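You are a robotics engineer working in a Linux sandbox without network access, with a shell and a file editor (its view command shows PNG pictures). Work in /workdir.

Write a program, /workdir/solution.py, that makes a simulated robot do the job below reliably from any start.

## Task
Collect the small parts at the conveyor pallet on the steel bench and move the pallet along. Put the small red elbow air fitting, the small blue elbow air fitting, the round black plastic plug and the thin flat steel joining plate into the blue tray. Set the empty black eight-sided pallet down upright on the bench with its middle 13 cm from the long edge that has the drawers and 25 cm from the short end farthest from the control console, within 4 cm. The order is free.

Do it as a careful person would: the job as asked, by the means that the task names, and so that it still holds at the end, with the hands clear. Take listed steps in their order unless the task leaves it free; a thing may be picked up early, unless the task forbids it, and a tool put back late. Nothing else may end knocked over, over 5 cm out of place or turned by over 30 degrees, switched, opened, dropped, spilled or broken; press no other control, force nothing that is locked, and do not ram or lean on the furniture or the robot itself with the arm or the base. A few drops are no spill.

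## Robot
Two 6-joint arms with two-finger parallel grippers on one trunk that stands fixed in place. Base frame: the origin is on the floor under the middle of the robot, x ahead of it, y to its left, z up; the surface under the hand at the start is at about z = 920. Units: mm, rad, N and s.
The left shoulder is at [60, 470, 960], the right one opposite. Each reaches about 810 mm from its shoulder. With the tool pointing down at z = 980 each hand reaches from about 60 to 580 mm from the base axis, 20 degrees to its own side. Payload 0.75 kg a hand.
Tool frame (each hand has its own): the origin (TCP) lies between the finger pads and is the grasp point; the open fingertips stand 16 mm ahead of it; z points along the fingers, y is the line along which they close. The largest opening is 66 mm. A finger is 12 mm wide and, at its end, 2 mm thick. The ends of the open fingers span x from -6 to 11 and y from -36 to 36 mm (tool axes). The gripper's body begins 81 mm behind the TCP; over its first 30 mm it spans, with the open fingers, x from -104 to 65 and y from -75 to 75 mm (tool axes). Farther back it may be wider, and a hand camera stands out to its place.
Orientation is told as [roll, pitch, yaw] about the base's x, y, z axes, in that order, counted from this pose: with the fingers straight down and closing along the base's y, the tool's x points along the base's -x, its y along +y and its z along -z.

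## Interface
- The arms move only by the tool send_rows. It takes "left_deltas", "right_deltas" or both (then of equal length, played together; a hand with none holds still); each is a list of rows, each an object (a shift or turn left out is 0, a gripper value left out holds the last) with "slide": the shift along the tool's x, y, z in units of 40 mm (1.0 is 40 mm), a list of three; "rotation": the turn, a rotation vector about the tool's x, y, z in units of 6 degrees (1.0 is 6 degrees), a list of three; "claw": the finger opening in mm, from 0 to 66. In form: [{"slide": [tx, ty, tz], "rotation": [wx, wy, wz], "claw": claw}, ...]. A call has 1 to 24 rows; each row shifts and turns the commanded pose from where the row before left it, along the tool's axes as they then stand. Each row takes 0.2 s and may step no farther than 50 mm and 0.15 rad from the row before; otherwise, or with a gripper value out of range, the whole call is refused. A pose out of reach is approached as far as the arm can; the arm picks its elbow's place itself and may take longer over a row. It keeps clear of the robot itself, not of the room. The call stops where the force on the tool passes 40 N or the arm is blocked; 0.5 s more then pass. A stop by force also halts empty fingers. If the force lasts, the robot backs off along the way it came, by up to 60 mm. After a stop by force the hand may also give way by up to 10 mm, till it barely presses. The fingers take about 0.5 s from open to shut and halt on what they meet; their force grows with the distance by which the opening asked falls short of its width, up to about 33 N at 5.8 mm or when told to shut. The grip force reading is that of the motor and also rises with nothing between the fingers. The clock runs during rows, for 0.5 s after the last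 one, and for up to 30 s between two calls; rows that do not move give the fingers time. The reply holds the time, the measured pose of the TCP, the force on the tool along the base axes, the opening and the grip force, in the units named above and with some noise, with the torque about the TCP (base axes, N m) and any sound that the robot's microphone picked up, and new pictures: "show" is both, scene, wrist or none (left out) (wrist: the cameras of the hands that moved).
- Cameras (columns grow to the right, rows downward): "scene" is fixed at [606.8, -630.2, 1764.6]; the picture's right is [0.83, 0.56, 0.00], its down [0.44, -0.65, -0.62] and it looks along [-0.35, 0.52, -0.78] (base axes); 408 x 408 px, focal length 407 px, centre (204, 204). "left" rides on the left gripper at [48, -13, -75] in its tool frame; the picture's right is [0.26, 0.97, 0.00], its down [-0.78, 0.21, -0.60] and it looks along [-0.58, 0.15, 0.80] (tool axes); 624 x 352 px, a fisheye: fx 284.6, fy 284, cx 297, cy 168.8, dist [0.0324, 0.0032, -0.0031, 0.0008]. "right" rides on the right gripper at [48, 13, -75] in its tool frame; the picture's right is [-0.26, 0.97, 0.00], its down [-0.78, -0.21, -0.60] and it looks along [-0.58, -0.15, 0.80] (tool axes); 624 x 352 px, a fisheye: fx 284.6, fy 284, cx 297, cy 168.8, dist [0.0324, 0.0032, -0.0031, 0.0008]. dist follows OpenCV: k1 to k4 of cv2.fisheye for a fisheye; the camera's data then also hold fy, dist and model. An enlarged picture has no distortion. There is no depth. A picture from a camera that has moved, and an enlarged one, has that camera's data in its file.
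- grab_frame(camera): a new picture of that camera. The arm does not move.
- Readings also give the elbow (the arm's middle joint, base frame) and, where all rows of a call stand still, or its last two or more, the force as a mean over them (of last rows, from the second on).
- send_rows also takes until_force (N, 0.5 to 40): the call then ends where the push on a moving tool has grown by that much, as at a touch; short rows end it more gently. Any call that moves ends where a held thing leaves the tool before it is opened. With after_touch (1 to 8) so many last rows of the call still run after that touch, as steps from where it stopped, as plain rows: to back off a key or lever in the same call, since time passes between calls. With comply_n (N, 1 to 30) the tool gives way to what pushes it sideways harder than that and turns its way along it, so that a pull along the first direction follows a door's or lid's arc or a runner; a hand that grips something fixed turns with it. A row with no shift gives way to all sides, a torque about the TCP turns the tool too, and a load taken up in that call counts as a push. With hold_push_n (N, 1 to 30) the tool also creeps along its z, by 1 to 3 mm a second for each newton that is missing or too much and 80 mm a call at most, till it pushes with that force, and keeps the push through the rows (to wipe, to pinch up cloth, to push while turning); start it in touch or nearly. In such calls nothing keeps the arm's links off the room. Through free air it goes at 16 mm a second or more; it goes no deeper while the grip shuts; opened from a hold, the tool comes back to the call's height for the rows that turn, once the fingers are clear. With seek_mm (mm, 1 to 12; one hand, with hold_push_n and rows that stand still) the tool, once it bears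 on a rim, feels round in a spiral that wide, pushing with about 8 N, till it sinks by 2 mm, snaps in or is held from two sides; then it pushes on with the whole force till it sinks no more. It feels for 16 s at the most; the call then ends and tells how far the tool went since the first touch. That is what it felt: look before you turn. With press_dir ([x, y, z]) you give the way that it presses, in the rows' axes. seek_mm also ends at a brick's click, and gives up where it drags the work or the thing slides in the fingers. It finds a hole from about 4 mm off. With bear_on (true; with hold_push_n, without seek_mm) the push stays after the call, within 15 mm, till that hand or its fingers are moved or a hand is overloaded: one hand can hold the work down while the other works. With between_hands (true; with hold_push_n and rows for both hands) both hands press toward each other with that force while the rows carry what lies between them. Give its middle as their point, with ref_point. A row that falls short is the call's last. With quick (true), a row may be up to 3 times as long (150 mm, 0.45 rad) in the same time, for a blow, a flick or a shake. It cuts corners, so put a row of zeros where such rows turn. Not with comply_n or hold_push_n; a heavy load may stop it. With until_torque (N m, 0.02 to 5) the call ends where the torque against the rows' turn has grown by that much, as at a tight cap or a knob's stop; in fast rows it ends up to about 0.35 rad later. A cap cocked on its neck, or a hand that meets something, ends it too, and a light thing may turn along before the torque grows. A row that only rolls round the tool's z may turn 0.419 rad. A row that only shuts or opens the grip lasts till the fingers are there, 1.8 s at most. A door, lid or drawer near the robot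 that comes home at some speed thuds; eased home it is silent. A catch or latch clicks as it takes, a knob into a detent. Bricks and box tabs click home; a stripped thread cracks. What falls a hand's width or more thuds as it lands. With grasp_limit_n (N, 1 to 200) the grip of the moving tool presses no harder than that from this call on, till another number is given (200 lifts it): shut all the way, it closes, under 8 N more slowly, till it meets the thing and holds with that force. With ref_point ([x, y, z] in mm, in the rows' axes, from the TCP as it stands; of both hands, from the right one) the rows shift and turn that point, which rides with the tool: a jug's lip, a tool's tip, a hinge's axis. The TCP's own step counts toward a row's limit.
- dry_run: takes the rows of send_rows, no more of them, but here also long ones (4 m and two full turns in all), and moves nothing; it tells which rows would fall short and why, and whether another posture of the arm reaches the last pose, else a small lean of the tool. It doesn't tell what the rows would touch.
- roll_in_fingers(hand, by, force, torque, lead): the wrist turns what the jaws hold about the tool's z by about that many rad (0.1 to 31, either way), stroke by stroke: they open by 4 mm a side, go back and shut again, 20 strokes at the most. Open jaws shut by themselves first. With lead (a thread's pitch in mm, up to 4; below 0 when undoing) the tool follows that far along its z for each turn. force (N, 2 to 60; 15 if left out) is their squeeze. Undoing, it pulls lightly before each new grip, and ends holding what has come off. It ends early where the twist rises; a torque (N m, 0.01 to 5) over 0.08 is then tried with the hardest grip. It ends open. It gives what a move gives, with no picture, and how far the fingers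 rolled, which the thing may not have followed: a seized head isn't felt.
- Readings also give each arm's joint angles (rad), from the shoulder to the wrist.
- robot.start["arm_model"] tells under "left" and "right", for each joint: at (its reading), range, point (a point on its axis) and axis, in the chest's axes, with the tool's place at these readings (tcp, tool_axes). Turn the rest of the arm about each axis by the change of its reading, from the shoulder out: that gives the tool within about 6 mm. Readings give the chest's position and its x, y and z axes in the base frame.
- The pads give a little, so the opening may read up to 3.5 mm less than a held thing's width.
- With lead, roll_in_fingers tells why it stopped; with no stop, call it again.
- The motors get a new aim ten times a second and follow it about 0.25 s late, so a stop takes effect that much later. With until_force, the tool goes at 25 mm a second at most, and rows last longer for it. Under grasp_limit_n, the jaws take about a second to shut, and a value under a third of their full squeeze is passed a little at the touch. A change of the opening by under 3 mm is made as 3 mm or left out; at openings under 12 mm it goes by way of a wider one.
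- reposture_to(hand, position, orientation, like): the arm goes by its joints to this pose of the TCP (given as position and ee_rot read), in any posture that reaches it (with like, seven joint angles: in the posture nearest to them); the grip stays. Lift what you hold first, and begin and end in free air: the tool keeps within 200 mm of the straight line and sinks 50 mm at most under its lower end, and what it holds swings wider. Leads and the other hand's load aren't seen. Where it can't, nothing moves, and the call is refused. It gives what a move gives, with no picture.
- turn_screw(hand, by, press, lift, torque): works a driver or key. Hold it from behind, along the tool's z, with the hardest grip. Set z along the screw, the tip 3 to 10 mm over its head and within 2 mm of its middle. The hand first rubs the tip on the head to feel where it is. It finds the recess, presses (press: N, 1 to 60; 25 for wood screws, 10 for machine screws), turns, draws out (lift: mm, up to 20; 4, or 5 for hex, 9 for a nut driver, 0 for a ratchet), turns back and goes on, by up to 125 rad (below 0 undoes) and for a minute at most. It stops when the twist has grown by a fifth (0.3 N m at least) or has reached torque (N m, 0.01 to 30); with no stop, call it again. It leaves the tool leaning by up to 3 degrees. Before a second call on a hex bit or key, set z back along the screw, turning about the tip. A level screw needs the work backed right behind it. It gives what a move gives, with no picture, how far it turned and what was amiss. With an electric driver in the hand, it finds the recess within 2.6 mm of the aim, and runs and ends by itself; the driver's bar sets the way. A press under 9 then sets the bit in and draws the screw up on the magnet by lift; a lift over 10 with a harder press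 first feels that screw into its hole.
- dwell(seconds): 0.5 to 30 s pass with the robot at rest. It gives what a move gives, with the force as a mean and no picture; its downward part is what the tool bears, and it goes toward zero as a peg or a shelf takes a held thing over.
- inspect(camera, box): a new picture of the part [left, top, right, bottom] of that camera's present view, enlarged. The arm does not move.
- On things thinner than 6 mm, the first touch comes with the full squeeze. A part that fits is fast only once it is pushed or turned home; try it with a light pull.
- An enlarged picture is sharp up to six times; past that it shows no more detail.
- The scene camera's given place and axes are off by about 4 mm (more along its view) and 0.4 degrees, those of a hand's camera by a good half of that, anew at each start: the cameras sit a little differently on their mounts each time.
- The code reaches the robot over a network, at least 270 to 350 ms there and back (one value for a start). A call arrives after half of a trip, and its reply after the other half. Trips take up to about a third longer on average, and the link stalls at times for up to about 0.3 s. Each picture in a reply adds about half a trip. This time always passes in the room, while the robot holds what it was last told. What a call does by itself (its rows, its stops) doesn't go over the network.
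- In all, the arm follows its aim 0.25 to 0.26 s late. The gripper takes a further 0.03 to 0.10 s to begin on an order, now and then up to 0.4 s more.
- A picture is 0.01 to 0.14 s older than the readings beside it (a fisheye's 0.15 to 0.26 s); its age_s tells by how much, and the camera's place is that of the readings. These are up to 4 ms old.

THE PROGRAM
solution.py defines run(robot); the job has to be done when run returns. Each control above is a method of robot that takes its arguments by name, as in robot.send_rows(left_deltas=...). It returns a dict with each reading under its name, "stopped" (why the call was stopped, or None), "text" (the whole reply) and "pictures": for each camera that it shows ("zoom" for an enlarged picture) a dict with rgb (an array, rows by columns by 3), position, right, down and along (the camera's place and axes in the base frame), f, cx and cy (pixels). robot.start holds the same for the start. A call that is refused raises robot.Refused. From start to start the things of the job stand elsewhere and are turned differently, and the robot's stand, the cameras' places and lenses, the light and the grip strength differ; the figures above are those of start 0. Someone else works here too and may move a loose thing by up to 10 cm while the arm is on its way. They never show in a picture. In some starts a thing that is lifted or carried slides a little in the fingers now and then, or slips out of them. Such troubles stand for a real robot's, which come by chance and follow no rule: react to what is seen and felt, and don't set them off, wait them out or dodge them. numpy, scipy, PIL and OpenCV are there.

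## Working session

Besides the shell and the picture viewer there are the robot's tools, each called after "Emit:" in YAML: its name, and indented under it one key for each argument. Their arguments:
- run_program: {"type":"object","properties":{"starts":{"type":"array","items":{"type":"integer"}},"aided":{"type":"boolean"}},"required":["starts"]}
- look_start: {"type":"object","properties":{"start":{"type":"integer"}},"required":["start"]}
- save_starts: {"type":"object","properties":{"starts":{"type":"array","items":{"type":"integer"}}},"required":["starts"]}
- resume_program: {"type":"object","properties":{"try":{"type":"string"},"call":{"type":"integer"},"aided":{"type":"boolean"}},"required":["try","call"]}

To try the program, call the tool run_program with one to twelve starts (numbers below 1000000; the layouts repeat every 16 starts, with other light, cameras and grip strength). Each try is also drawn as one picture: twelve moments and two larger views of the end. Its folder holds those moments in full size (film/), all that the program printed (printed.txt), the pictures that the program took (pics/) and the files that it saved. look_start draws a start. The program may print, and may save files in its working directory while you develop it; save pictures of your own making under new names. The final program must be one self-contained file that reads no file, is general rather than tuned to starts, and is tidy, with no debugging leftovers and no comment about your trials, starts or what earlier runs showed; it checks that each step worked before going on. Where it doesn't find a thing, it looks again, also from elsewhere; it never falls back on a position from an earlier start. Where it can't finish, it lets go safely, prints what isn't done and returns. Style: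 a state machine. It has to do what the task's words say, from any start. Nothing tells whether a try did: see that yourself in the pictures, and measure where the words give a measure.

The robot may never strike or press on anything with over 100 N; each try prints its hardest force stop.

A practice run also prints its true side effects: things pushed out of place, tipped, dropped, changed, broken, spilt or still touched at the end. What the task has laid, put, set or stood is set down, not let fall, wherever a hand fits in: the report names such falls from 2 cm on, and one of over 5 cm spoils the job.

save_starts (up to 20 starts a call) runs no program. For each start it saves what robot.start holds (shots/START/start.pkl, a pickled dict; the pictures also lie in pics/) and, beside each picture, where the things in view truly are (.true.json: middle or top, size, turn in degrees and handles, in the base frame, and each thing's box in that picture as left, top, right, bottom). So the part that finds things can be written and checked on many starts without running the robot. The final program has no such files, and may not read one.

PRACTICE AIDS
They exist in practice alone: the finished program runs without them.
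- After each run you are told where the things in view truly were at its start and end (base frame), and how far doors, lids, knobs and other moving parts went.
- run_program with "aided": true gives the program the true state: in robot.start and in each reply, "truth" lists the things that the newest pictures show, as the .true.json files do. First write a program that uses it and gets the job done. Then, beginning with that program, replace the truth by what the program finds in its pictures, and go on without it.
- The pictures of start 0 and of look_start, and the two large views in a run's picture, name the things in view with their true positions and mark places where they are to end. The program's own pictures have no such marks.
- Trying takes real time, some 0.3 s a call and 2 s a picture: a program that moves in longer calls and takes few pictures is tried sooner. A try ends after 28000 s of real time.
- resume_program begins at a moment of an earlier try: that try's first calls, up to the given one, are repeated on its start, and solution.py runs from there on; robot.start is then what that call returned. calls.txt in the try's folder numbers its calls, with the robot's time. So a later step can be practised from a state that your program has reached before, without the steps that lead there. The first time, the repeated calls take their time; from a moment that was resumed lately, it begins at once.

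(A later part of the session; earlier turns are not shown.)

View /workdir/my/a.png

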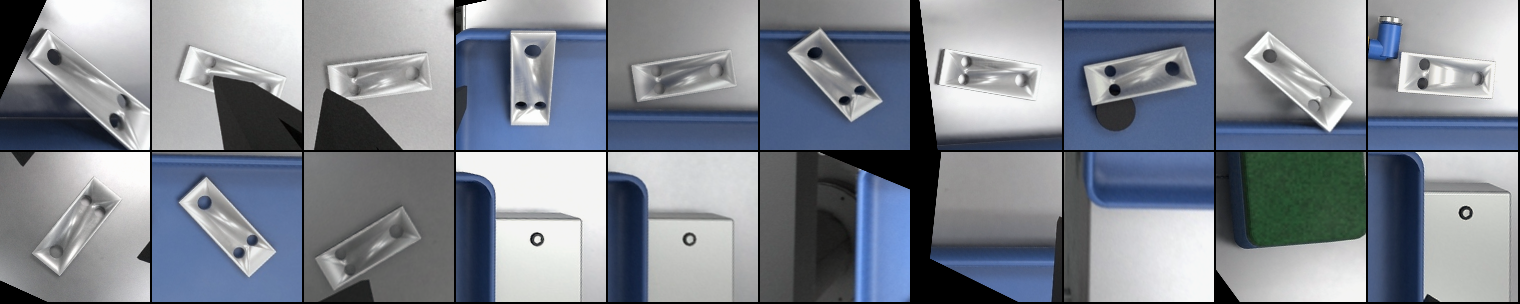

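```bash
cd /workdir; ls; ls src my; wc -l src/*.py; cat build.sh; cat src/h_job.py
```

```text
build.sh
my
pics
runs
shots
solution.py
src
start0
my:
a.png
all_left.png
all_right.png
all_scene.png
an1.py
an2.py
an3.py
an4.py
an5.py
an6.py
b.png
base.py
data.py
drop.py
final_a.py
geo.py
kin.py
lib.py
mkplate.py
near.pkl
perturb.py
rep.py
sheet.py
sub.py
t_cal.py
t_cal2.py
t_det.py
t_fing.py
t_guise.py
t_ik.py
t_low.py
t_m.py
t_ov.py
t_pal.py
t_pal2.py
t_pl.py
t_plan.py
t_plug.py
t_rect.py
t_reg.py
t_sc.py
t_scene.py
t_scn.py
t_sl.py
t_tray.py
t_tray2.py
v1.py
v2.py
v3.py
v4.py
v5.py
v6.py
v7.py
v8.py
v9.py
vw.py
wrap.py

src:
a_head.py
b_tray.py
c_calib.py
d_shapes.py
e_bench.py
f_arm.py
g_things.py
h_job.py
  214 src/a_head.py
   71 src/b_tray.py
  109 src/c_calib.py
  194 src/d_shapes.py
   43 src/e_bench.py
  287 src/f_arm.py
  245 src/g_things.py
  352 src/h_job.py
 1515 total
cd /workdir; cat src/[a-z]_*.py > solution.py; [ "$1" = final ] || cat my/wrap.py >> solution.py; python -c "import ast;ast.parse(open('solution.py').read())"


# ---------------------------------------------------------------- the job

# Poses for learning an arm's errors: distance from the shoulder, swing from the tray's
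# bearing, height of the fingertips, twist and lean of the hand.
SURVEY = [(330, 0.0, 240, 0.0, 0.0), (420, 0.35, 150, -0.9, 0.0), (470, 0.1, 125, 0.0, 0.0),
          (540, 0.0, 145, 0.9, 0.3), (380, -0.2, 135, 1.0, 0.0), (560, 0.15, 125, -0.7, 0.3),
          (360, 0.5, 125, -0.6, 0.0), (500, 0.05, 215, 0.4, 0.3)]
# Places and yaws of the left hand (mirrored for the right) over the bare bench and near its corner.
FINGER_VIEWS = [(320, 390, 0.0), (340, 330, 0.3), (390, 400, -0.3), (420, 340, 0.6), (320, 300, -0.6)]
CORNER_VIEWS = [(280, 420, 0.3), (300, 480, -0.9), (260, 470, -0.3), (280, 560, -0.3), (280, 680, -0.3)]
# Places that cover the bench in a search.
PLACES = [np.array([x, y], float) for x in (340, 470, 600) for y in range(-450, 400, 135)]
GOAL = np.array([130.0, -250.0])    # from the corner of the drawers' edge and the far short end
TRIES = 6                           # at each step


class Job:
    """The state machine. Each state is a method that gives the next one."""

    def __init__(self, robot):
        self.robot = robot
        self.arms = [Arm(robot, 'left'), Arm(robot, 'right')]
        self.arm = self.left = self.arms[0]
        self.bench = Bench()
        self.thing = self.hold = None
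        self.unchecked = False      # something was moved since all things were last seen
        self.tries = Counter()

    def run(self):
        state = self.choose
        while state:
            try:
                state = state()
            except (Trouble, self.robot.Refused) as trouble:
                print(f'{state.__name__}: {trouble}')
                if state == self.finish:
                    break
                state = self.recover if state != self.recover or self.may('recovery') else self.finish

    def may(self, task, most=TRIES):
        """Counts a try at a task, and tells whether it is still allowed."""
        self.tries[task] += 1
        return self.tries[task] <= most

    def use(self, arm):
        """Gives an arm the bench for itself."""
        for other in self.arms:
            if other is not arm:
                self.arm = other
                other.park()
        self.arm = arm
        return arm

    def arm_for(self, place):
        """Gives the bench to the arm that is nearer to a place."""
        return self.use(min(self.arms, key=lambda arm: np.linalg.norm(place[:2] - arm.shoulder[:2])))

    def let_go(self):
        """Opens the fingers no wider than there is room for, and draws the hand up."""
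        arm = self.arm
        arm.fingers(max(arm.width, self.hold.grip.opening) if self.hold else OPEN)
        arm.rise()
        arm.fingers(OPEN)
        self.hold = None

    def scene(self):
        return View(self.robot.grab_frame(camera='scene')['pictures']['scene'])

    # ---- looking

    def true_up(self, arm, tray):
        """Learns an arm's errors from its fingertips and the tray. Gives the tray's pose."""
        tips = []
        for x, y, yaw in FINGER_VIEWS:
            arm.travel(at([x, y * arm.side], SAFE), posture(yaw * arm.side))
            rays = arm.truing.fingertips(enlarge(self.robot, arm.name, arm.whole, np.array([300, 130]), 130))
            tips += [] if rays is None else [rays]
            if len(tips) == 2:
                break
        sightings = []
        for radius, swing, height, twist, lean in SURVEY:
            out = arm.outward(tray) + arm.side * swing
            arm.travel(at(arm.shoulder[:2] + radius * heading(out), height),
                       posture(out + arm.side * twist, lean * heading(out)))
            rays = tray_outline(arm.view(), tray)
            sightings.append((arm.joints, rays))
        tray, shares = arm.truing.fit(sightings, tips, tray)
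        if np.sort(shares)[2] < 0.6:
            arm.truing.errors = Truing.USUAL.copy()
            raise Trouble('the views of the tray do not agree')
        arm.trued = True
        arm.rest()
        return tray

    def spot(self, thing, place, reach):
        """Looks for a thing about a place with the hand's camera. Gives the match, or None."""
        bench, shape = self.bench, thing.guise.shape
        view = self.arm.view(at(place, shape.level + bench.support(thing, place)), reach + shape.radius)
        if thing is bench.rider:
            for match in bench.matches(view, bench.pallet, place, reach + 40):
                if match.score > bench.pallet.sure:
                    bench.pallet.place(match)
        for match in bench.matches(view, thing, place, reach)[:1]:
            expected = thing.pose is not None and np.linalg.norm(match.pose[:2] - thing.pose[:2]) < 10
            if match.score > (0.8 if expected else 1.0) * thing.sure:
                return match
        return None

    def look(self, thing, place, distance, twist, reach):
        """Takes the nearer hand's camera to a place and looks for a thing there."""
        arm = self.arm_for(place)
        height = thing.guise.shape.level + self.bench.support(thing, place)
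        pose = arm.viewpoint(at(place, height), distance, twist)
        if pose is None:
            return None
        arm.travel(*pose)
        return self.spot(thing, place, reach)

    def confirm(self, thing, place):
        """Takes a place as the thing's only when a look from another side finds it there too."""
        for twist in (0.0, 0.7, -0.7):
            seen = self.look(thing, place, 140, twist, 75)
            if seen is None:
                return False
            if np.linalg.norm(seen.pose[:2] - place) < 20:
                thing.place(seen)
                return True
            place = seen.pose[:2]
        return False

    def scan(self, things):
        """Gets leads to things from the scene camera."""
        self.use(None)
        whole, tiles = self.scene(), []
        for centre in map(np.array, product((370.0, 560.0), range(-420, 400, 180))):
            pixel = whole.project(at(centre, 10))
            half = 150 * whole.focal[0] / np.linalg.norm(at(centre, 10) - whole.position)
            if np.abs(pixel - whole.centre).max() < 1.25 * whole.centre[0]:
                tiles.append((centre, enlarge(self.robot, 'scene', whole, pixel, half)))
        for thing in things:
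            thing.leads = []
            for score, pose, _, _ in ranked(match for centre, view in tiles
                                            for match in self.bench.matches(view, thing, centre, 110, 2)):
                if score > 0.7 * thing.sure and all(np.linalg.norm(pose[:2] - lead) > 40 for lead in thing.leads):
                    thing.leads.append(pose[:2])
            del thing.leads[3:]

    def leads(self, thing):
        """Places to look for a thing: the likely ones, then what wider and wider searches show."""
        last = thing.leads[0] if thing.leads else self.bench.tray[:2]
        yield from thing.leads
        for twist in (-0.6, 1.2) if thing.leads else ():
            seen = self.look(thing, last, 230, twist, 130)
            if seen:
                yield seen.pose[:2]
        self.scan([thing])
        yield from thing.leads
        for place in sorted(PLACES, key=lambda each: np.linalg.norm(each - last) + 300 * (each[1] * last[1] < 0)):
            seen = self.look(thing, place, 210, -0.4, 110)
            if seen:
                yield seen.pose[:2]

    def find(self, thing):
        """Measures where a thing is. A vain search of the whole bench counts as three tries."""
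        if not any(self.confirm(thing, place) for place in self.leads(thing)):
            self.tries[thing] += 2
            thing.pose, thing.base = None, 0.0
            raise Trouble(f'{thing.name} is not to be found')

    def track_tray(self):
        """Brings the tray's pose up to date. A hand sees little of it, so a jump must show in the scene too."""
        view, known = self.arm.view(), self.bench.tray
        tray, share = fit_tray(view, known)
        if share < 0.6 or tray_gap(tray, known) > 14:
            seen = find_tray(self.scene(), [known, tray])
            if seen is None or tray_gap(seen, known) < 20:
                return
            tray, share = fit_tray(view, seen)
            if share < 0.6 or tray_gap(tray, seen) > 20:
                tray = seen
        self.bench.move_tray(tray)

    # ---- states

    def choose(self):
        """Takes up the first step that is still to do."""
        bench = self.bench
        if bench.tray is None:
            return self.locate_tray if self.may('tray') else self.finish
        if bench.goal is None and self.may('goal'):
            return self.measure_goal
        if self.may('survey', 1):
            return self.survey
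        for thing in bench.parts if bench.goal is None else bench.things:
            if not thing.done and self.may(thing):
                self.thing = thing
                return self.search
        return self.review if self.unchecked else self.finish

    def locate_tray(self):
        """Finds the tray, and with its help the true poses of both arms."""
        self.use(None)
        tray = find_tray(self.scene())
        for arm in self.arms:
            if tray is None:
                self.use(arm).travel(at([300, 130 * arm.side], 260), posture(-0.6 * arm.side))
                tray = find_tray(arm.view())
        if tray is None:
            raise Trouble('the tray is not to be seen')
        for arm in reversed(self.arms):
            if not arm.trued:
                tray = self.true_up(self.use(arm), tray)
        self.bench.tray = tray
        return self.choose

    def measure_goal(self):
        """Finds the pallet's goal. The console is to the robot's right, so the far short end is the left one."""
        arm, goals = self.use(self.left), []
        for x, y, yaw in CORNER_VIEWS:
            arm.travel(at([x, y], 245), posture(yaw))
            corner = bench_corner(arm.view(), np.array([430.0, 370.0]))
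            if corner is not None:
                goal = to_world(corner, GOAL)
                for other in goals:
                    if np.linalg.norm(goal - other) < 20:
                        self.bench.goal = (goal + other) / 2
                        return self.choose
                goals.append(goal)
        raise Trouble("the bench's corner is not to be seen")

    def survey(self):
        """Finds all things, so that the hands keep clear of them. The pallet comes first: it bears a part."""
        bench = self.bench
        self.scan(bench.things)
        self.find(bench.pallet)
        bench.rider.leads.insert(0, bench.pallet.pose[:2])
        for part in reversed(bench.parts):
            self.find(part)
        return self.choose

    def search(self):
        """Finds the thing. If it is where it belongs, it is done."""
        thing = self.thing
        self.find(thing)
        if thing is not self.bench.pallet and tray_depth(self.bench.tray, thing.pose) > -40:
            self.track_tray()
        thing.done = self.bench.arrived(thing)
        if thing is self.bench.pallet and self.bench.rider.base > 0:
            thing.done = False
            raise Trouble('the pallet is not empty')
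        return self.choose if thing.done else self.aim

    def aim(self):
        """Brings the open fingers over the thing, and measures it from there till it stays put."""
        thing, arm = self.thing, self.arm
        for _ in range(3):
            hold = self.bench.plan_grip(arm, thing)
            if hold is None:
                raise Trouble(f'there is no room to grip {thing.name}')
            over = hold.tip + HOVER * UP
            arm.rise()
            arm.follow([(over + 45 * UP - 10 * np.r_[heading(arm.outward(over)), 0], hold.rot), (over, hold.rot)])
            arm.settle(over, hold.rot, 2.5)
            seen = self.spot(thing, thing.pose[:2], 40)
            if seen is None:
                thing.missed.append(hold.rot)
                raise Trouble(f'{thing.name} is no longer there')
            thing.place(seen)
            for _, each in thing.holds():
                if ((each.grip[:3], each.lean, each.roll) == (hold.grip[:3], hold.lean, hold.roll)
                        and np.linalg.norm(each.tip - hold.tip) < 9
                        and np.linalg.norm(turn_between(each.rot, hold.rot)) < 0.2):
                    self.hold = each
                    return self.grip
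        raise Trouble(f'{thing.name} does not stay put')

    def grip(self):
        """Goes down round the thing, shuts the fingers and checks what they hold."""
        thing, arm, hold = self.thing, self.arm, self.hold
        self.unchecked = thing.handled = True
        thing.missed.append(hold.rot)
        arm.fingers(hold.grip.opening)
        arm.settle(hold.tip + HOVER * UP, hold.rot)
        if arm.lower(hold.tip, hold.rot) > 5 - min(hold.grip.tips, 0):
            raise Trouble(f'the fingers came down on something beside {thing.name}')
        arm.fingers(0)
        if not -5.5 < arm.width - hold.grip.width < 3:
            raise Trouble(f'the fingers shut to {arm.width} mm on {thing.name}')
        arm.held = arm.width
        thing.missed.pop()
        self.hold = hold._replace(tip=np.r_[hold.tip[:2], max(arm.tip[2], BENCH + thing.base)])
        return self.carry

    def carry(self):
        """Carries the thing to just above the place where it belongs."""
        thing, arm, bench = self.thing, self.arm, self.bench
        for _ in range(3):
            tray = bench.tray
            end = bench.plan_goal(arm, self.hold) if thing is bench.pallet else bench.plan_tray(arm, thing, self.hold)
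            if end is None:
                raise Trouble(f'the place for {thing.name} is out of reach')
            way = bench.plan_way(arm, thing, self.hold, end)
            arm.glide(way, 25.0 if thing is bench.pallet else 8.0)
            thing.move(self.hold, end)
            self.hold = end
            if thing is bench.pallet:
                return self.release
            self.track_tray()
            if np.linalg.norm(to_local(bench.tray, end.tip) - to_local(tray, end.tip)) < 15:
                return self.release
        raise Trouble('the tray does not stay put')

    def release(self):
        """Sets the thing down and lets go of it."""
        arm, hold = self.arm, self.hold
        arm.settle(np.r_[hold.tip[:2], arm.tip[2]], hold.rot, 3.0)
        arm.lower(hold.tip - 2 * UP, hold.rot)
        if self.thing is not self.bench.pallet:
            arm.ease()      # fingers that open while they press would drag the tray
        self.let_go()
        return self.search

    def review(self):
        """Has all that is done looked at once more, since later moves may have disturbed it."""
        self.unchecked = False
        for thing in self.bench.things:
            if thing.done:
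                thing.done = False
                self.tries[thing] -= 1
        return self.choose

    def recover(self):
        """After a trouble: sets down what the hand may hold, and clears the hand from the bench."""
        arm = self.arm
        if self.hold:
            self.thing.leads = [arm.tip[:2]] + self.thing.leads[:1]
        if arm.held:
            arm.lower(at(arm.tip, 0), arm.rot)
        self.let_go()
        return self.choose

    def finish(self):
        """Tells what is not done, and parks the arms."""
        missing = [thing.name for thing in self.bench.things if not thing.done]
        print('Not done: ' + ', '.join(missing) if missing else 'All parts are in the tray and the pallet is in place.')
        self.use(None)


def run(robot):
    Job(robot).run()
```

```bash
cd /workdir; cat src/g_things.py; cat src/d_shapes.py
```

```text
# ---------------------------------------------------------------- the things and their grips

# place and angle (of the closing line) in the thing's axes; contact and tips are heights
Grip = namedtuple('Grip', 'place angle width opening contact tips rolls cost')
Hold = namedtuple('Hold', 'tip rot lean roll grip')
# One way for a thing to lie and look. bulk: points that bound it; steps: radius and top of cylinders
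# that hold it; fallen: it lies so only after a fall; in_tray: it looks so only in the tray.
Guise = namedtuple('Guise', 'shape grips bulk steps fallen in_tray', defaults=[False, False])
Match = namedtuple('Match', 'score pose base guise')
LEANS = (0.0, 0.1, -0.1, 0.2, -0.2, 0.3, -0.3, 0.45, -0.45, 0.6, -0.6, 0.75, -0.75)
ROLLS = (0.0, 0.12, -0.12)
SLIDE = 8.0         # room for a thing that slides out of the fingers, by half its height at most


class Thing:
    """A thing of the job, with what is known of it."""

    def __init__(self, name, guises, sure, stiff):
        self.name, self.guises = name, guises
        self.sure = sure        # least score of a match in a hand's picture
        self.stiff = stiff      # cost of gripping it, or setting it down, aslant
        self.pose = None        # x, y, yaw, hand
        self.base = 0.0         # height of what it lies on
        self.guise = guises[0]
        self.leads = []         # places where it may be
        self.missed = []        # turns of the hand with which a grip has failed
        self.handled = self.done = False

    def place(self, match):
        """Takes a match in a picture as how it lies."""
        _, self.pose, self.base, self.guise = match
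        self.leads = [self.pose[:2].copy()]

    def points(self):
        """The points that bound it, where it lies."""
        bulk = self.guise.bulk
        return np.c_[to_world(self.pose, bulk[:, :2] * [1, self.pose[3]]), BENCH + self.base + bulk[:, 2]]

    def move(self, first, last):
        """Notes that the hand took it from one hold to another."""
        swing = last.rot @ first.rot.T
        middle = last.tip + swing @ (at(self.pose, self.base) - first.tip)
        self.pose = np.r_[middle[:2], self.pose[2] + attitude(last.rot)[0] - attitude(first.rot)[0], self.pose[3]]
        self.base, self.leads = 0.0, [middle[:2]]

    def holds(self):
        """The ways to grip it where it lies, each with its cost."""
        for grip, flip, lean in product(self.guise.grips, (0, np.pi), LEANS):
            place = to_world(self.pose, np.multiply(grip.place, [1, self.pose[3]]))
            yaw = self.pose[2] + self.pose[3] * grip.angle + np.pi / 2 + flip
            for roll in grip.rolls:
                rot = hand_turn(yaw, lean, roll)
                tips = grip.tips + 4.7 * abs(np.sin(lean)) + 0.5 * grip.width * abs(roll)
                tip = at(place, self.base + grip.contact) + rot[:, 2] * (grip.contact - max(tips, 1)) / -rot[2, 2]
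                tip[2] = BENCH + self.base + tips
                misses = sum(np.sum(rot * missed) > 2.85 for missed in self.missed)
                cost = grip.cost + self.stiff * abs(lean) + 8 * abs(roll) + 0.8 * misses
                yield cost, Hold(tip, rot, lean, roll, grip)


def hand_turn(yaw, lean, roll):
    """The tool leaning about its closing line, and that line rolled out of the level."""
    return posture(yaw, lean * heading(yaw) + roll * heading(yaw + np.pi / 2))


def fitting_guises(looks, in_tray=False):
    """A fitting lies on its side, or stands on the back of either leg, on its collar or on both ends."""
    lying = fitting_shape(looks)
    grips = [Grip((0.5, 7.5), 0.0, 26.0, 44.0, 7.3, 2.5, ROLLS, 0.0),
             Grip((-6.5, -0.2), np.pi / 2, 30.5, 48.0, 7.3, 2.5, ROLLS, 0.4)]
    guises = [Guise(lying, grips, lying.points[::200, :3], [(20, 15)], False, in_tray)]
    grips = [Grip((0, 0), np.pi / 2, 14.0, 29.0, 12.0, 4.0, ROLLS, 0.0)]
    for pitch in np.radians([0, -90, 90, 134]):
        standing = lying.tipped(-np.pi / 2, pitch)
        guises.append(Guise(standing, grips, standing.points[::200, :3], [(20, 30)], True, in_tray))
    return guises


def plug_guises():
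    shape = plug_shape()
    grips = [Grip((0, 0), angle, 23.3, 42.0, 3.0, -1.5, ROLLS, 0.0) for angle in np.arange(0, np.pi, 0.2)]
    return [Guise(shape, grips, shape.points[::150, :3], [(13, 6)])]


def plate_guises():
    """The plate lies flat, or leans on something."""
    flat = plate_shape()
    grips = [Grip((0, along), 0.0, 22.0, 40.0, 2.0, -3.0, [0.0], abs(along) / 8) for along in (0, -16, 16)]
    grips.append(Grip((0, 0), np.pi / 2, 60.0, OPEN, 2.0, -3.0, [0.0], 5.0))
    guises = [Guise(flat, grips, flat.points[::150, :3] * [1, 1, 0], [(32, 3)])]
    for tilt in (0.22, 0.38, 0.54):
        leaning = flat.tipped(tilt, 0.0)
        grips = [Grip((0, along), 0.0, 22.0, 40.0, 2 + (30 + along) * tilt, 0.0, [0.0], -along / 12)
                 for along in (-4, -10, -16)]
        guises.append(Guise(leaning, grips, leaning.points[::150, :3] - 2 * UP, [(32, 3 + 60 * tilt)], True))
    return guises


def pallet_guises():
    """The pallet is gripped by its boss, whose coned top leads the barely open fingers in between the studs."""
    grips = [Grip((0, 0), np.radians(angle), 34.0, 37.0, 49.5, 45.0, [0.0], 0.0) for angle in (45, 105, 165)]
    bulk = np.array([np.r_[77 * heading(angle), 0] for angle in np.arange(0, 2 * np.pi, 0.2)])
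    return [Guise(pallet_shape(), grips, bulk, [(76, 30), (42, 52), (17, 64)])]


class Bench:
    """What stands on the bench, and plans that keep clear of it."""

    def __init__(self):
        plug = Thing('the plastic plug', plug_guises(), 0.68, 3.0)
        blue = Thing('the blue fitting', fitting_guises([brassy, bluish]) + fitting_guises([lone_brass], True), 0.5, 1.5)
        self.plate = Thing('the joining plate', plate_guises(), 0.6, 4.0)
        self.rider = Thing('the red fitting', fitting_guises([brassy, reddish]), 0.5, 1.5)  # it comes on the pallet
        self.pallet = Thing('the pallet', pallet_guises(), 0.33, 5.0)
        self.parts = [plug, self.plate, blue, self.rider]
        self.things = self.parts + [self.pallet]
        self.tray = None
        self.goal = None        # where the pallet belongs

    def support(self, thing, xy):
        """The height of what a thing would lie on at this place."""
        if thing is not self.pallet and self.pallet.pose is not None:
            away = np.linalg.norm(xy[:2] - self.pallet.pose[:2])
            for radius, top in reversed(self.pallet.guise.steps):
                if away < radius:
                    return float(top)
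        return TRAY_RIM if thing.handled and -5 < tray_depth(self.tray, xy) < 9 else 0.0

    def matches(self, view, thing, centre, reach, count=1):
        """What looks like the thing within reach of a centre, best first. The usual guises are tried first."""
        bases, far = [0.0], 1.5 * reach
        if thing is self.rider and self.pallet.pose is not None:
            away = np.linalg.norm(centre[:2] - self.pallet.pose[:2])
            bases += [top for radius, top in self.pallet.guise.steps if away < radius + far]
        if thing.handled and abs(tray_depth(self.tray, centre)) < far:
            bases.append(TRAY_RIM)
        found = []
        for fallen in (False, True):
            for guise, base in product(thing.guises, bases):
                least = 0.0 if guise.in_tray else -np.inf
                if guise.fallen == fallen and tray_depth(self.tray, centre) + far > least:
                    found += [Match(score, pose, base, guise)
                              for score, pose in guise.shape.search(view, centre, reach, base, count)
                              if tray_depth(self.tray, pose) > least and self.support(thing, pose) == base]
            if not thing.handled or any(match.score > 1.28 * thing.sure for match in found):
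                break
        return ranked(found)

    def move_tray(self, tray):
        """Notes the tray's new pose. What lies in it has gone along."""
        tray[2] = self.tray[2] + wrap(tray[2] - self.tray[2], np.pi)
        for part in self.parts:
            if part.done:
                part.pose[:2] = to_world(tray, to_local(self.tray, part.pose))
                part.leads = [part.pose[:2].copy()]
        self.tray = tray

    def arrived(self, thing):
        """Whether a thing is where it belongs. The plate is long enough to lie with an end on the rim."""
        if thing is self.pallet:
            return np.linalg.norm(thing.pose[:2] - self.goal) < 14
        if thing is self.plate:
            return tray_depth(self.tray, thing.points()).min() > 2
        return thing.base == 0 and tray_depth(self.tray, thing.pose) > 5

    def shortfall(self, points, margin, moved, above=0.0):
        """By how much points must rise to clear the tray's wall and the other things."""
        tops = np.where(np.abs(tray_depth(self.tray, points) - 2) < 3 + margin, TRAY_RIM, -np.inf)
        for thing in self.things:
            if thing is not moved and thing.pose is not None:
                away = np.linalg.norm(points[:, :2] - thing.pose[:2], axis=1)
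                for radius, top in thing.guise.steps:
                    if thing.base + top > above:
                        tops = np.where(away < radius + margin, np.maximum(tops, thing.base + top), tops)
        return (BENCH + tops + margin - points[:, 2]).max()

    def choose(self, arm, thing, options, above=0.0):
        """The cheapest of these holds that the arm reaches with room for the hand, or None."""
        costed = []
        for cost, hold in options:
            cost += arm.strain(hold.tip + HOVER * UP, hold.rot)
            if np.isfinite(cost):
                costed.append((cost, hold))
        costed.sort(key=lambda option: option[0])
        for margin, limit in ((8, 2.5), (4, 6.0), (1, np.inf)):
            for cost, hold in costed:
                if cost > limit:
                    break
                own = hand_points(hold.grip.opening)
                hand = own @ hold.rot.T + hold.tip
                if (hand[own[:, 2] < -60, 2].min() > BENCH + 10 + margin
                        and self.shortfall(hand, margin, thing, above) <= 0
                        and all(arm.solve(hold.tip + lift * UP, hold.rot) is not None for lift in (0, HOVER))):
                    return hold
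        return None

    def plan_grip(self, arm, thing):
        """How the hand grips a thing."""
        return self.choose(arm, thing, thing.holds(), thing.base)

    def plan_tray(self, arm, thing, hold):
        """How the hand that holds a part sets it down on a free place in the tray."""
        load = (thing.points() - hold.tip) @ hold.rot
        ends = np.array([[x, y * hold.grip.opening / 2, 0] for x in (-5, 5) for y in (-1, 1)])
        others = [part.pose[:2] for part in self.parts if part is not thing and part.pose is not None]
        grid = product(*[np.linspace(33 - half, half - 33, int(half / 12)) for half in TRAY_HALF])
        options = []
        for spot in to_world(self.tray, list(grid)):
            room = min([np.linalg.norm(spot - other) for other in others] + [np.inf])
            if room < 55:
                continue
            cost = np.linalg.norm(spot - thing.pose[:2]) / 400 + max(0, 80 - room) / 40
            for twist, lean in product((0, 0.6, -0.6, 1.2, -1.2, np.pi - 0.6, 0.6 - np.pi), LEANS):
                rot = hand_turn(arm.outward(spot) + twist, lean, hold.roll)
                turned = load @ rot.T
                tip = np.r_[spot - turned[:, :2].mean(axis=0), BENCH + TRAY_FLOOR]
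                tip[2] -= min(turned[:, 2].min(), (ends @ rot.T)[:, 2].min())
                depth = tray_depth(self.tray, turned + tip).min()
                if depth > 12:
                    options.append((cost + max(0, 35 - depth) / 20 + 2 * thing.stiff * abs(lean - hold.lean),
                                    hold._replace(tip=tip, rot=rot, lean=lean)))
        return self.choose(arm, thing, options)

    def plan_goal(self, arm, hold):
        """How the hand that holds the pallet sets it down at its goal, turned as little as will do."""
        options = []
        for angle in np.arange(-1.5, 1.6, 0.25):
            swing = turn(UP * angle)
            tip = at(self.goal, 0) + swing @ (hold.tip - at(self.pallet.pose, 0))
            options.append((2 * abs(angle), hold._replace(tip=tip, rot=swing @ hold.rot)))
        return self.choose(arm, self.pallet, options)

    def plan_way(self, arm, thing, hold, end):
        """Poses that carry a thing from one hold to another, low but clear of all in between."""
        load = (thing.points() - hold.tip) @ hold.rot
        slid = load + [0, 0, min(SLIDE, thing.guise.steps[-1][1] / 2)]
        points = np.vstack([slid, hand_points(hold.grip.width)])
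        least = 14.0 if thing is self.pallet else 30.0
        level = [(at(each.tip, 0), each.rot) for each in (hold, end)]
        poses = [level[0]] + arm.between(*level, 14.0)
        lifts = [max(least - (load @ rot.T)[:, 2].min(), self.shortfall(points @ rot.T + tip, 16, thing))
                 for tip, rot in poses]
        return [(tip + lift * UP, rot) for (tip, rot), lift in zip(poses, maximum_filter1d(lifts, 3))]


# ---------------------------------------------------------------- shapes of the things

OTHER = 9           # a part of a shape whose looks don't count
STUDS = [31.5 * heading(np.radians(15 + 60 * k)) for k in range(6)]


def solid(inside, low, high, part, step):
    """Points (x, y, height, part) on the skin of the body where inside(x, y, height) holds."""
    axes = [np.arange(a - step, b + 1.5 * step, step) for a, b in zip(low, high)]
    grid = np.stack(np.meshgrid(*axes, indexing='ij'), axis=-1)
    boxed = np.all((grid > np.array(low) - 0.01) & (grid < np.array(high) + 0.01), axis=-1)
    filled = inside(*np.moveaxis(grid, -1, 0)) & boxed
    skin = grid[filled & ~binary_erosion(filled)]
    return np.c_[skin, np.full(len(skin), part)]


def rod(axis, centre, span, radius, part, step=0.3):
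    """A cylinder along one axis, about a centre given in the other two."""
    others = [k for k in range(3) if k != axis]
    low, high = np.full(3, float(span[0])), np.full(3, float(span[1]))
    low[others], high[others] = np.subtract(centre, radius), np.add(centre, radius)
    return solid(lambda *p: np.hypot(p[others[0]] - centre[0], p[others[1]] - centre[1]) <= radius,
                 low, high, part, step)


def ramp(value, none, full):
    return np.clip((value - none) / (full - none), 0, 1).astype(np.float32)


def colours(plan):
    """The picture's channels, each as a share of the pixel's brightness."""
    return np.moveaxis(plan.rgb / (plan.rgb.max(axis=2, keepdims=True) + 20), 2, 0)


def brassy(plan):
    red, green, blue = colours(plan)
    return ramp(np.minimum(green - blue, 3 * (red - green) + 0.2), 0.1, 0.25)


def reddish(plan):
    red, green, blue = colours(plan)
    return ramp(red - green - np.maximum(green - blue, 0), 0.03, 0.22)


def lone_brass(plan):
    """Brass with no red beside it: all that tells the blue fitting from the tray."""
    return brassy(plan) * ~grown(grown(reddish(plan) > 0.8, -1.5 / plan.step), 20 / plan.step)


def bluish(plan):
    red, _, blue = colours(plan)
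    return ramp(blue - red, 0.12, 0.32)


def dark(plan):
    """Small colourless patches that are much darker than their surroundings."""
    shade = plan.smooth(plan.rgb.max(axis=2), 0.4)
    size = 2 * int(22 / plan.step) + 1
    around = cv2.morphologyEx(shade, cv2.MORPH_CLOSE, np.ones((size, size), np.uint8))
    return ramp(shade / (around + 1), 0.72, 0.48) * ramp(np.ptp(colours(plan), axis=0), 0.32, 0.12)


def edges(plan):
    """Edges that are not all blue, as complex numbers with twice the angle of their normal."""
    down, right = np.gradient(plan.smooth(np.log(plan.rgb[..., 0] + 20), 0.6 * plan.step))
    slope = plan.smooth(right ** 2 - down ** 2, 0.8) + 2j * plan.smooth(right * down, 0.8)
    size = np.sqrt(np.abs(slope)) + 1e-6
    floor = 2 * np.median(size[plan.seen]) if plan.seen.any() else 0
    return slope / size ** 2 * ramp(size, floor, floor + 0.015) * grown(bluish(plan) < 0.5, 1.5 / plan.step)


def cross_edges(plan):
    return -edges(plan)


def facing(image, yaw):
    """Of a look with directions, what faces along a yaw. A plain look stays as it is."""
    if not np.iscomplexobj(image):
        return image
    return (np.abs(image) * ramp(np.cos(np.angle(image) - 2 * yaw), 0.7, 0.93)).astype(np.float32)


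def creases(plan):
    """Sharp steps in brightness, faint ones too, as on a black thing."""
    slope = np.hypot(*np.gradient(plan.smooth(np.log(plan.rgb.mean(axis=2) + 5), 0.7))) / plan.step
    return ramp(slope / (plan.smooth(slope, 2.0) + 0.01), 0.7, 1.4)


def ranked(matches):
    return sorted(matches, key=lambda match: -match[0])


class Shape:
    """What a thing looks like: points on its skin, and a look and a level for each numbered part."""

    def __init__(self, parts, looks, period, band, shown=0.85, handed=False, lifts=(0.0,)):
        points = np.vstack(parts)
        self.points = points[np.argsort(points[:, 2], kind='stable')]
        self.looks, self.period, self.band = looks, period, band
        self.shown = shown      # a part scores in full when this share of it is in sight
        self.hands = (1, -1) if handed else (1,)
        self.lifts = lifts      # errors of height to try: a wide thing's size in the picture depends on them
        self.level = max(level for _, level in looks)
        self.radius = np.linalg.norm(points[:, :2], axis=1).max()

    def tipped(self, roll, pitch):
        """The same thing tipped about its x and then its y, centred, and set on the bench again."""
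        points = self.points.copy()
        points[:, :3] = points[:, :3] @ (turn([0, pitch, 0]) @ turn([roll, 0, 0])).T
        points[:, :2] -= (points[:, :2].min(axis=0) + points[:, :2].max(axis=0)) / 2
        points[:, 2] += self.points[:, 2].min() - points[:, 2].min()
        looks = [(look, points[points[:, 3] == part, 2].mean()) for part, (look, _) in enumerate(self.looks, 1)]
        return Shape([points], looks, 2 * np.pi, self.band)

    def kernel(self, plan, part, pose, base):
        """Weights that compare a part's place with a band around it."""
        xy = self.points[:, :2] * [1, pose[3]]
        offsets = plan.offsets(np.c_[xy, self.points[:, 2] + base], pose[:2], pose[2]) / plan.step
        half = int(np.abs(offsets).max() + self.band / plan.step) + 2
        cells = np.round(offsets).astype(int) + half
        drawing = np.zeros((2 * half + 1, 2 * half + 1), np.uint8)
        drawing[cells[:, 1], cells[:, 0]] = self.points[:, 3]
        inside = drawing == part
        band = grown(inside, self.band / plan.step) & (drawing == 0)
        return (inside / max(inside.sum(), 1) - band / max(band.sum(), 1)).astype(np.float32)

    def best(self, view, centre, reach, step, poses, base, count=1):
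        """The best places within reach of a centre for any of the poses (yaw, hand), with scores."""
        parts = []
        for part, (look, level) in enumerate(self.looks, 1):
            plan = Plan(view, centre, reach + self.radius + 2 * self.band + 10, base + level, step)
            seen = plan.seen.astype(np.float32)
            image = look(plan) * seen
            if np.abs(image).sum() * step ** 2 < 20:
                return
            kernels = [self.kernel(plan, part, np.r_[centre[:2], pose], base) for pose in poses]
            parts.append([cv2.filter2D(facing(image, yaw), -1, kernel)
                          / np.maximum(cv2.filter2D(seen, -1, np.maximum(kernel, 0)), self.shown)
                          for (yaw, _), kernel in zip(poses, kernels)])
        scores = (np.min(parts, axis=0) + np.mean(parts, axis=0)) / 2
        which, scores = scores.argmax(axis=0), scores.max(axis=0)
        scores[np.abs(plan.xy - centre[:2]).max(axis=2) > reach] = -1
        for _ in range(count):
            peak = np.unravel_index(scores.argmax(), scores.shape)
            yield scores[peak], np.r_[plan.xy[peak], poses[which[peak]]]
            scores[np.linalg.norm(plan.xy - plan.xy[peak], axis=2) < self.radius] = -1

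    def search(self, view, centre, reach, base=0.0, count=1):
        """The best matches within reach of a centre, as (score, [x, y, yaw, hand])."""
        coarse = min(np.radians(10), 6 / self.radius)
        poses = [(yaw, hand) for yaw in np.arange(0, self.period, coarse) for hand in self.hands]
        turns = np.linspace(-coarse, coarse, 11) if self.period > coarse else [0]
        usual = base + np.mean(self.lifts)
        found = []
        for score, rough in self.best(view, centre, reach, 1.0, poses, usual, count):
            close = [(rough[2] + angle, rough[3]) for angle in turns]
            for _, pose in self.best(view, rough, 4, 0.5, close, usual) if score > 0.1 else ():
                found += ranked(match for lift in self.lifts
                                for match in self.best(view, pose, 4, 0.5, [pose[2:]], base + lift))[:1]
        return ranked(found)


def fitting_shape(looks):
    """Part 1 is the brass hexagon and thread, part 2 the coloured elbow."""
    parts = [rod(1, (-7, 7.3), (-8.5, -3.3), 7.0, 1), rod(1, (-7, 7.3), (-15.5, -8.5), 4.75, 1),
             rod(0, (8.3, 7.3), (-10.5, 9.5), 6.75, 2), rod(1, (-7, 7.3), (-3, 8.3), 5.75, 2),
             rod(0, (8.3, 7.3), (9.8, 13.5), 7.4, OTHER)]
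    return Shape(parts, [(look, 7.3) for look in looks], 2 * np.pi, 3.0, handed=True)


def plug_shape():
    return Shape([rod(2, (0, 0), (0, 6), 11.65, 1)], [(dark, 6.0)], 0.1, 3.0)


def plate_shape():
    def frame(part, height, test):
        return solid(test, (-13.5, -32.5, height), (13.5, 32.5, height), part, 0.3)
    parts = [frame(OTHER, 2, lambda x, y, h: h > 0),
             frame(1, 3, lambda x, y, h: (np.abs(np.abs(x) - 11) < 1) & (np.abs(y) < 29)),
             frame(2, 3, lambda x, y, h: (np.abs(np.abs(y) - 30) < 1) & (np.abs(x) < 10))]
    return Shape(parts, [(edges, 3.0), (cross_edges, 3.0)], np.pi, 6.0)


def pallet_shape():
    def rim(x, y, h):
        return np.abs(np.maximum(np.maximum(np.abs(x), np.abs(y)) - 69, (np.abs(x) + np.abs(y) - 100) / 1.414)) < 1.2

    def studs(x, y, h):
        return np.abs(np.min([np.hypot(x - a, y - b) for a, b in STUDS], axis=0) - 8) < 0.9
    parts = [solid(rim, (-71, -71, 30), (71, 71, 30), 1, 0.3), solid(studs, (-42, -42, 52), (42, 42, 52), 2, 0.3),
             rod(2, (0, 0), (40, 60), 16, OTHER)]
    return Shape(parts, [(creases, 30.0), (creases, 52.0)], np.pi, 4.0, shown=0.45, lifts=(-7, -5, -3, -1, 1))
```

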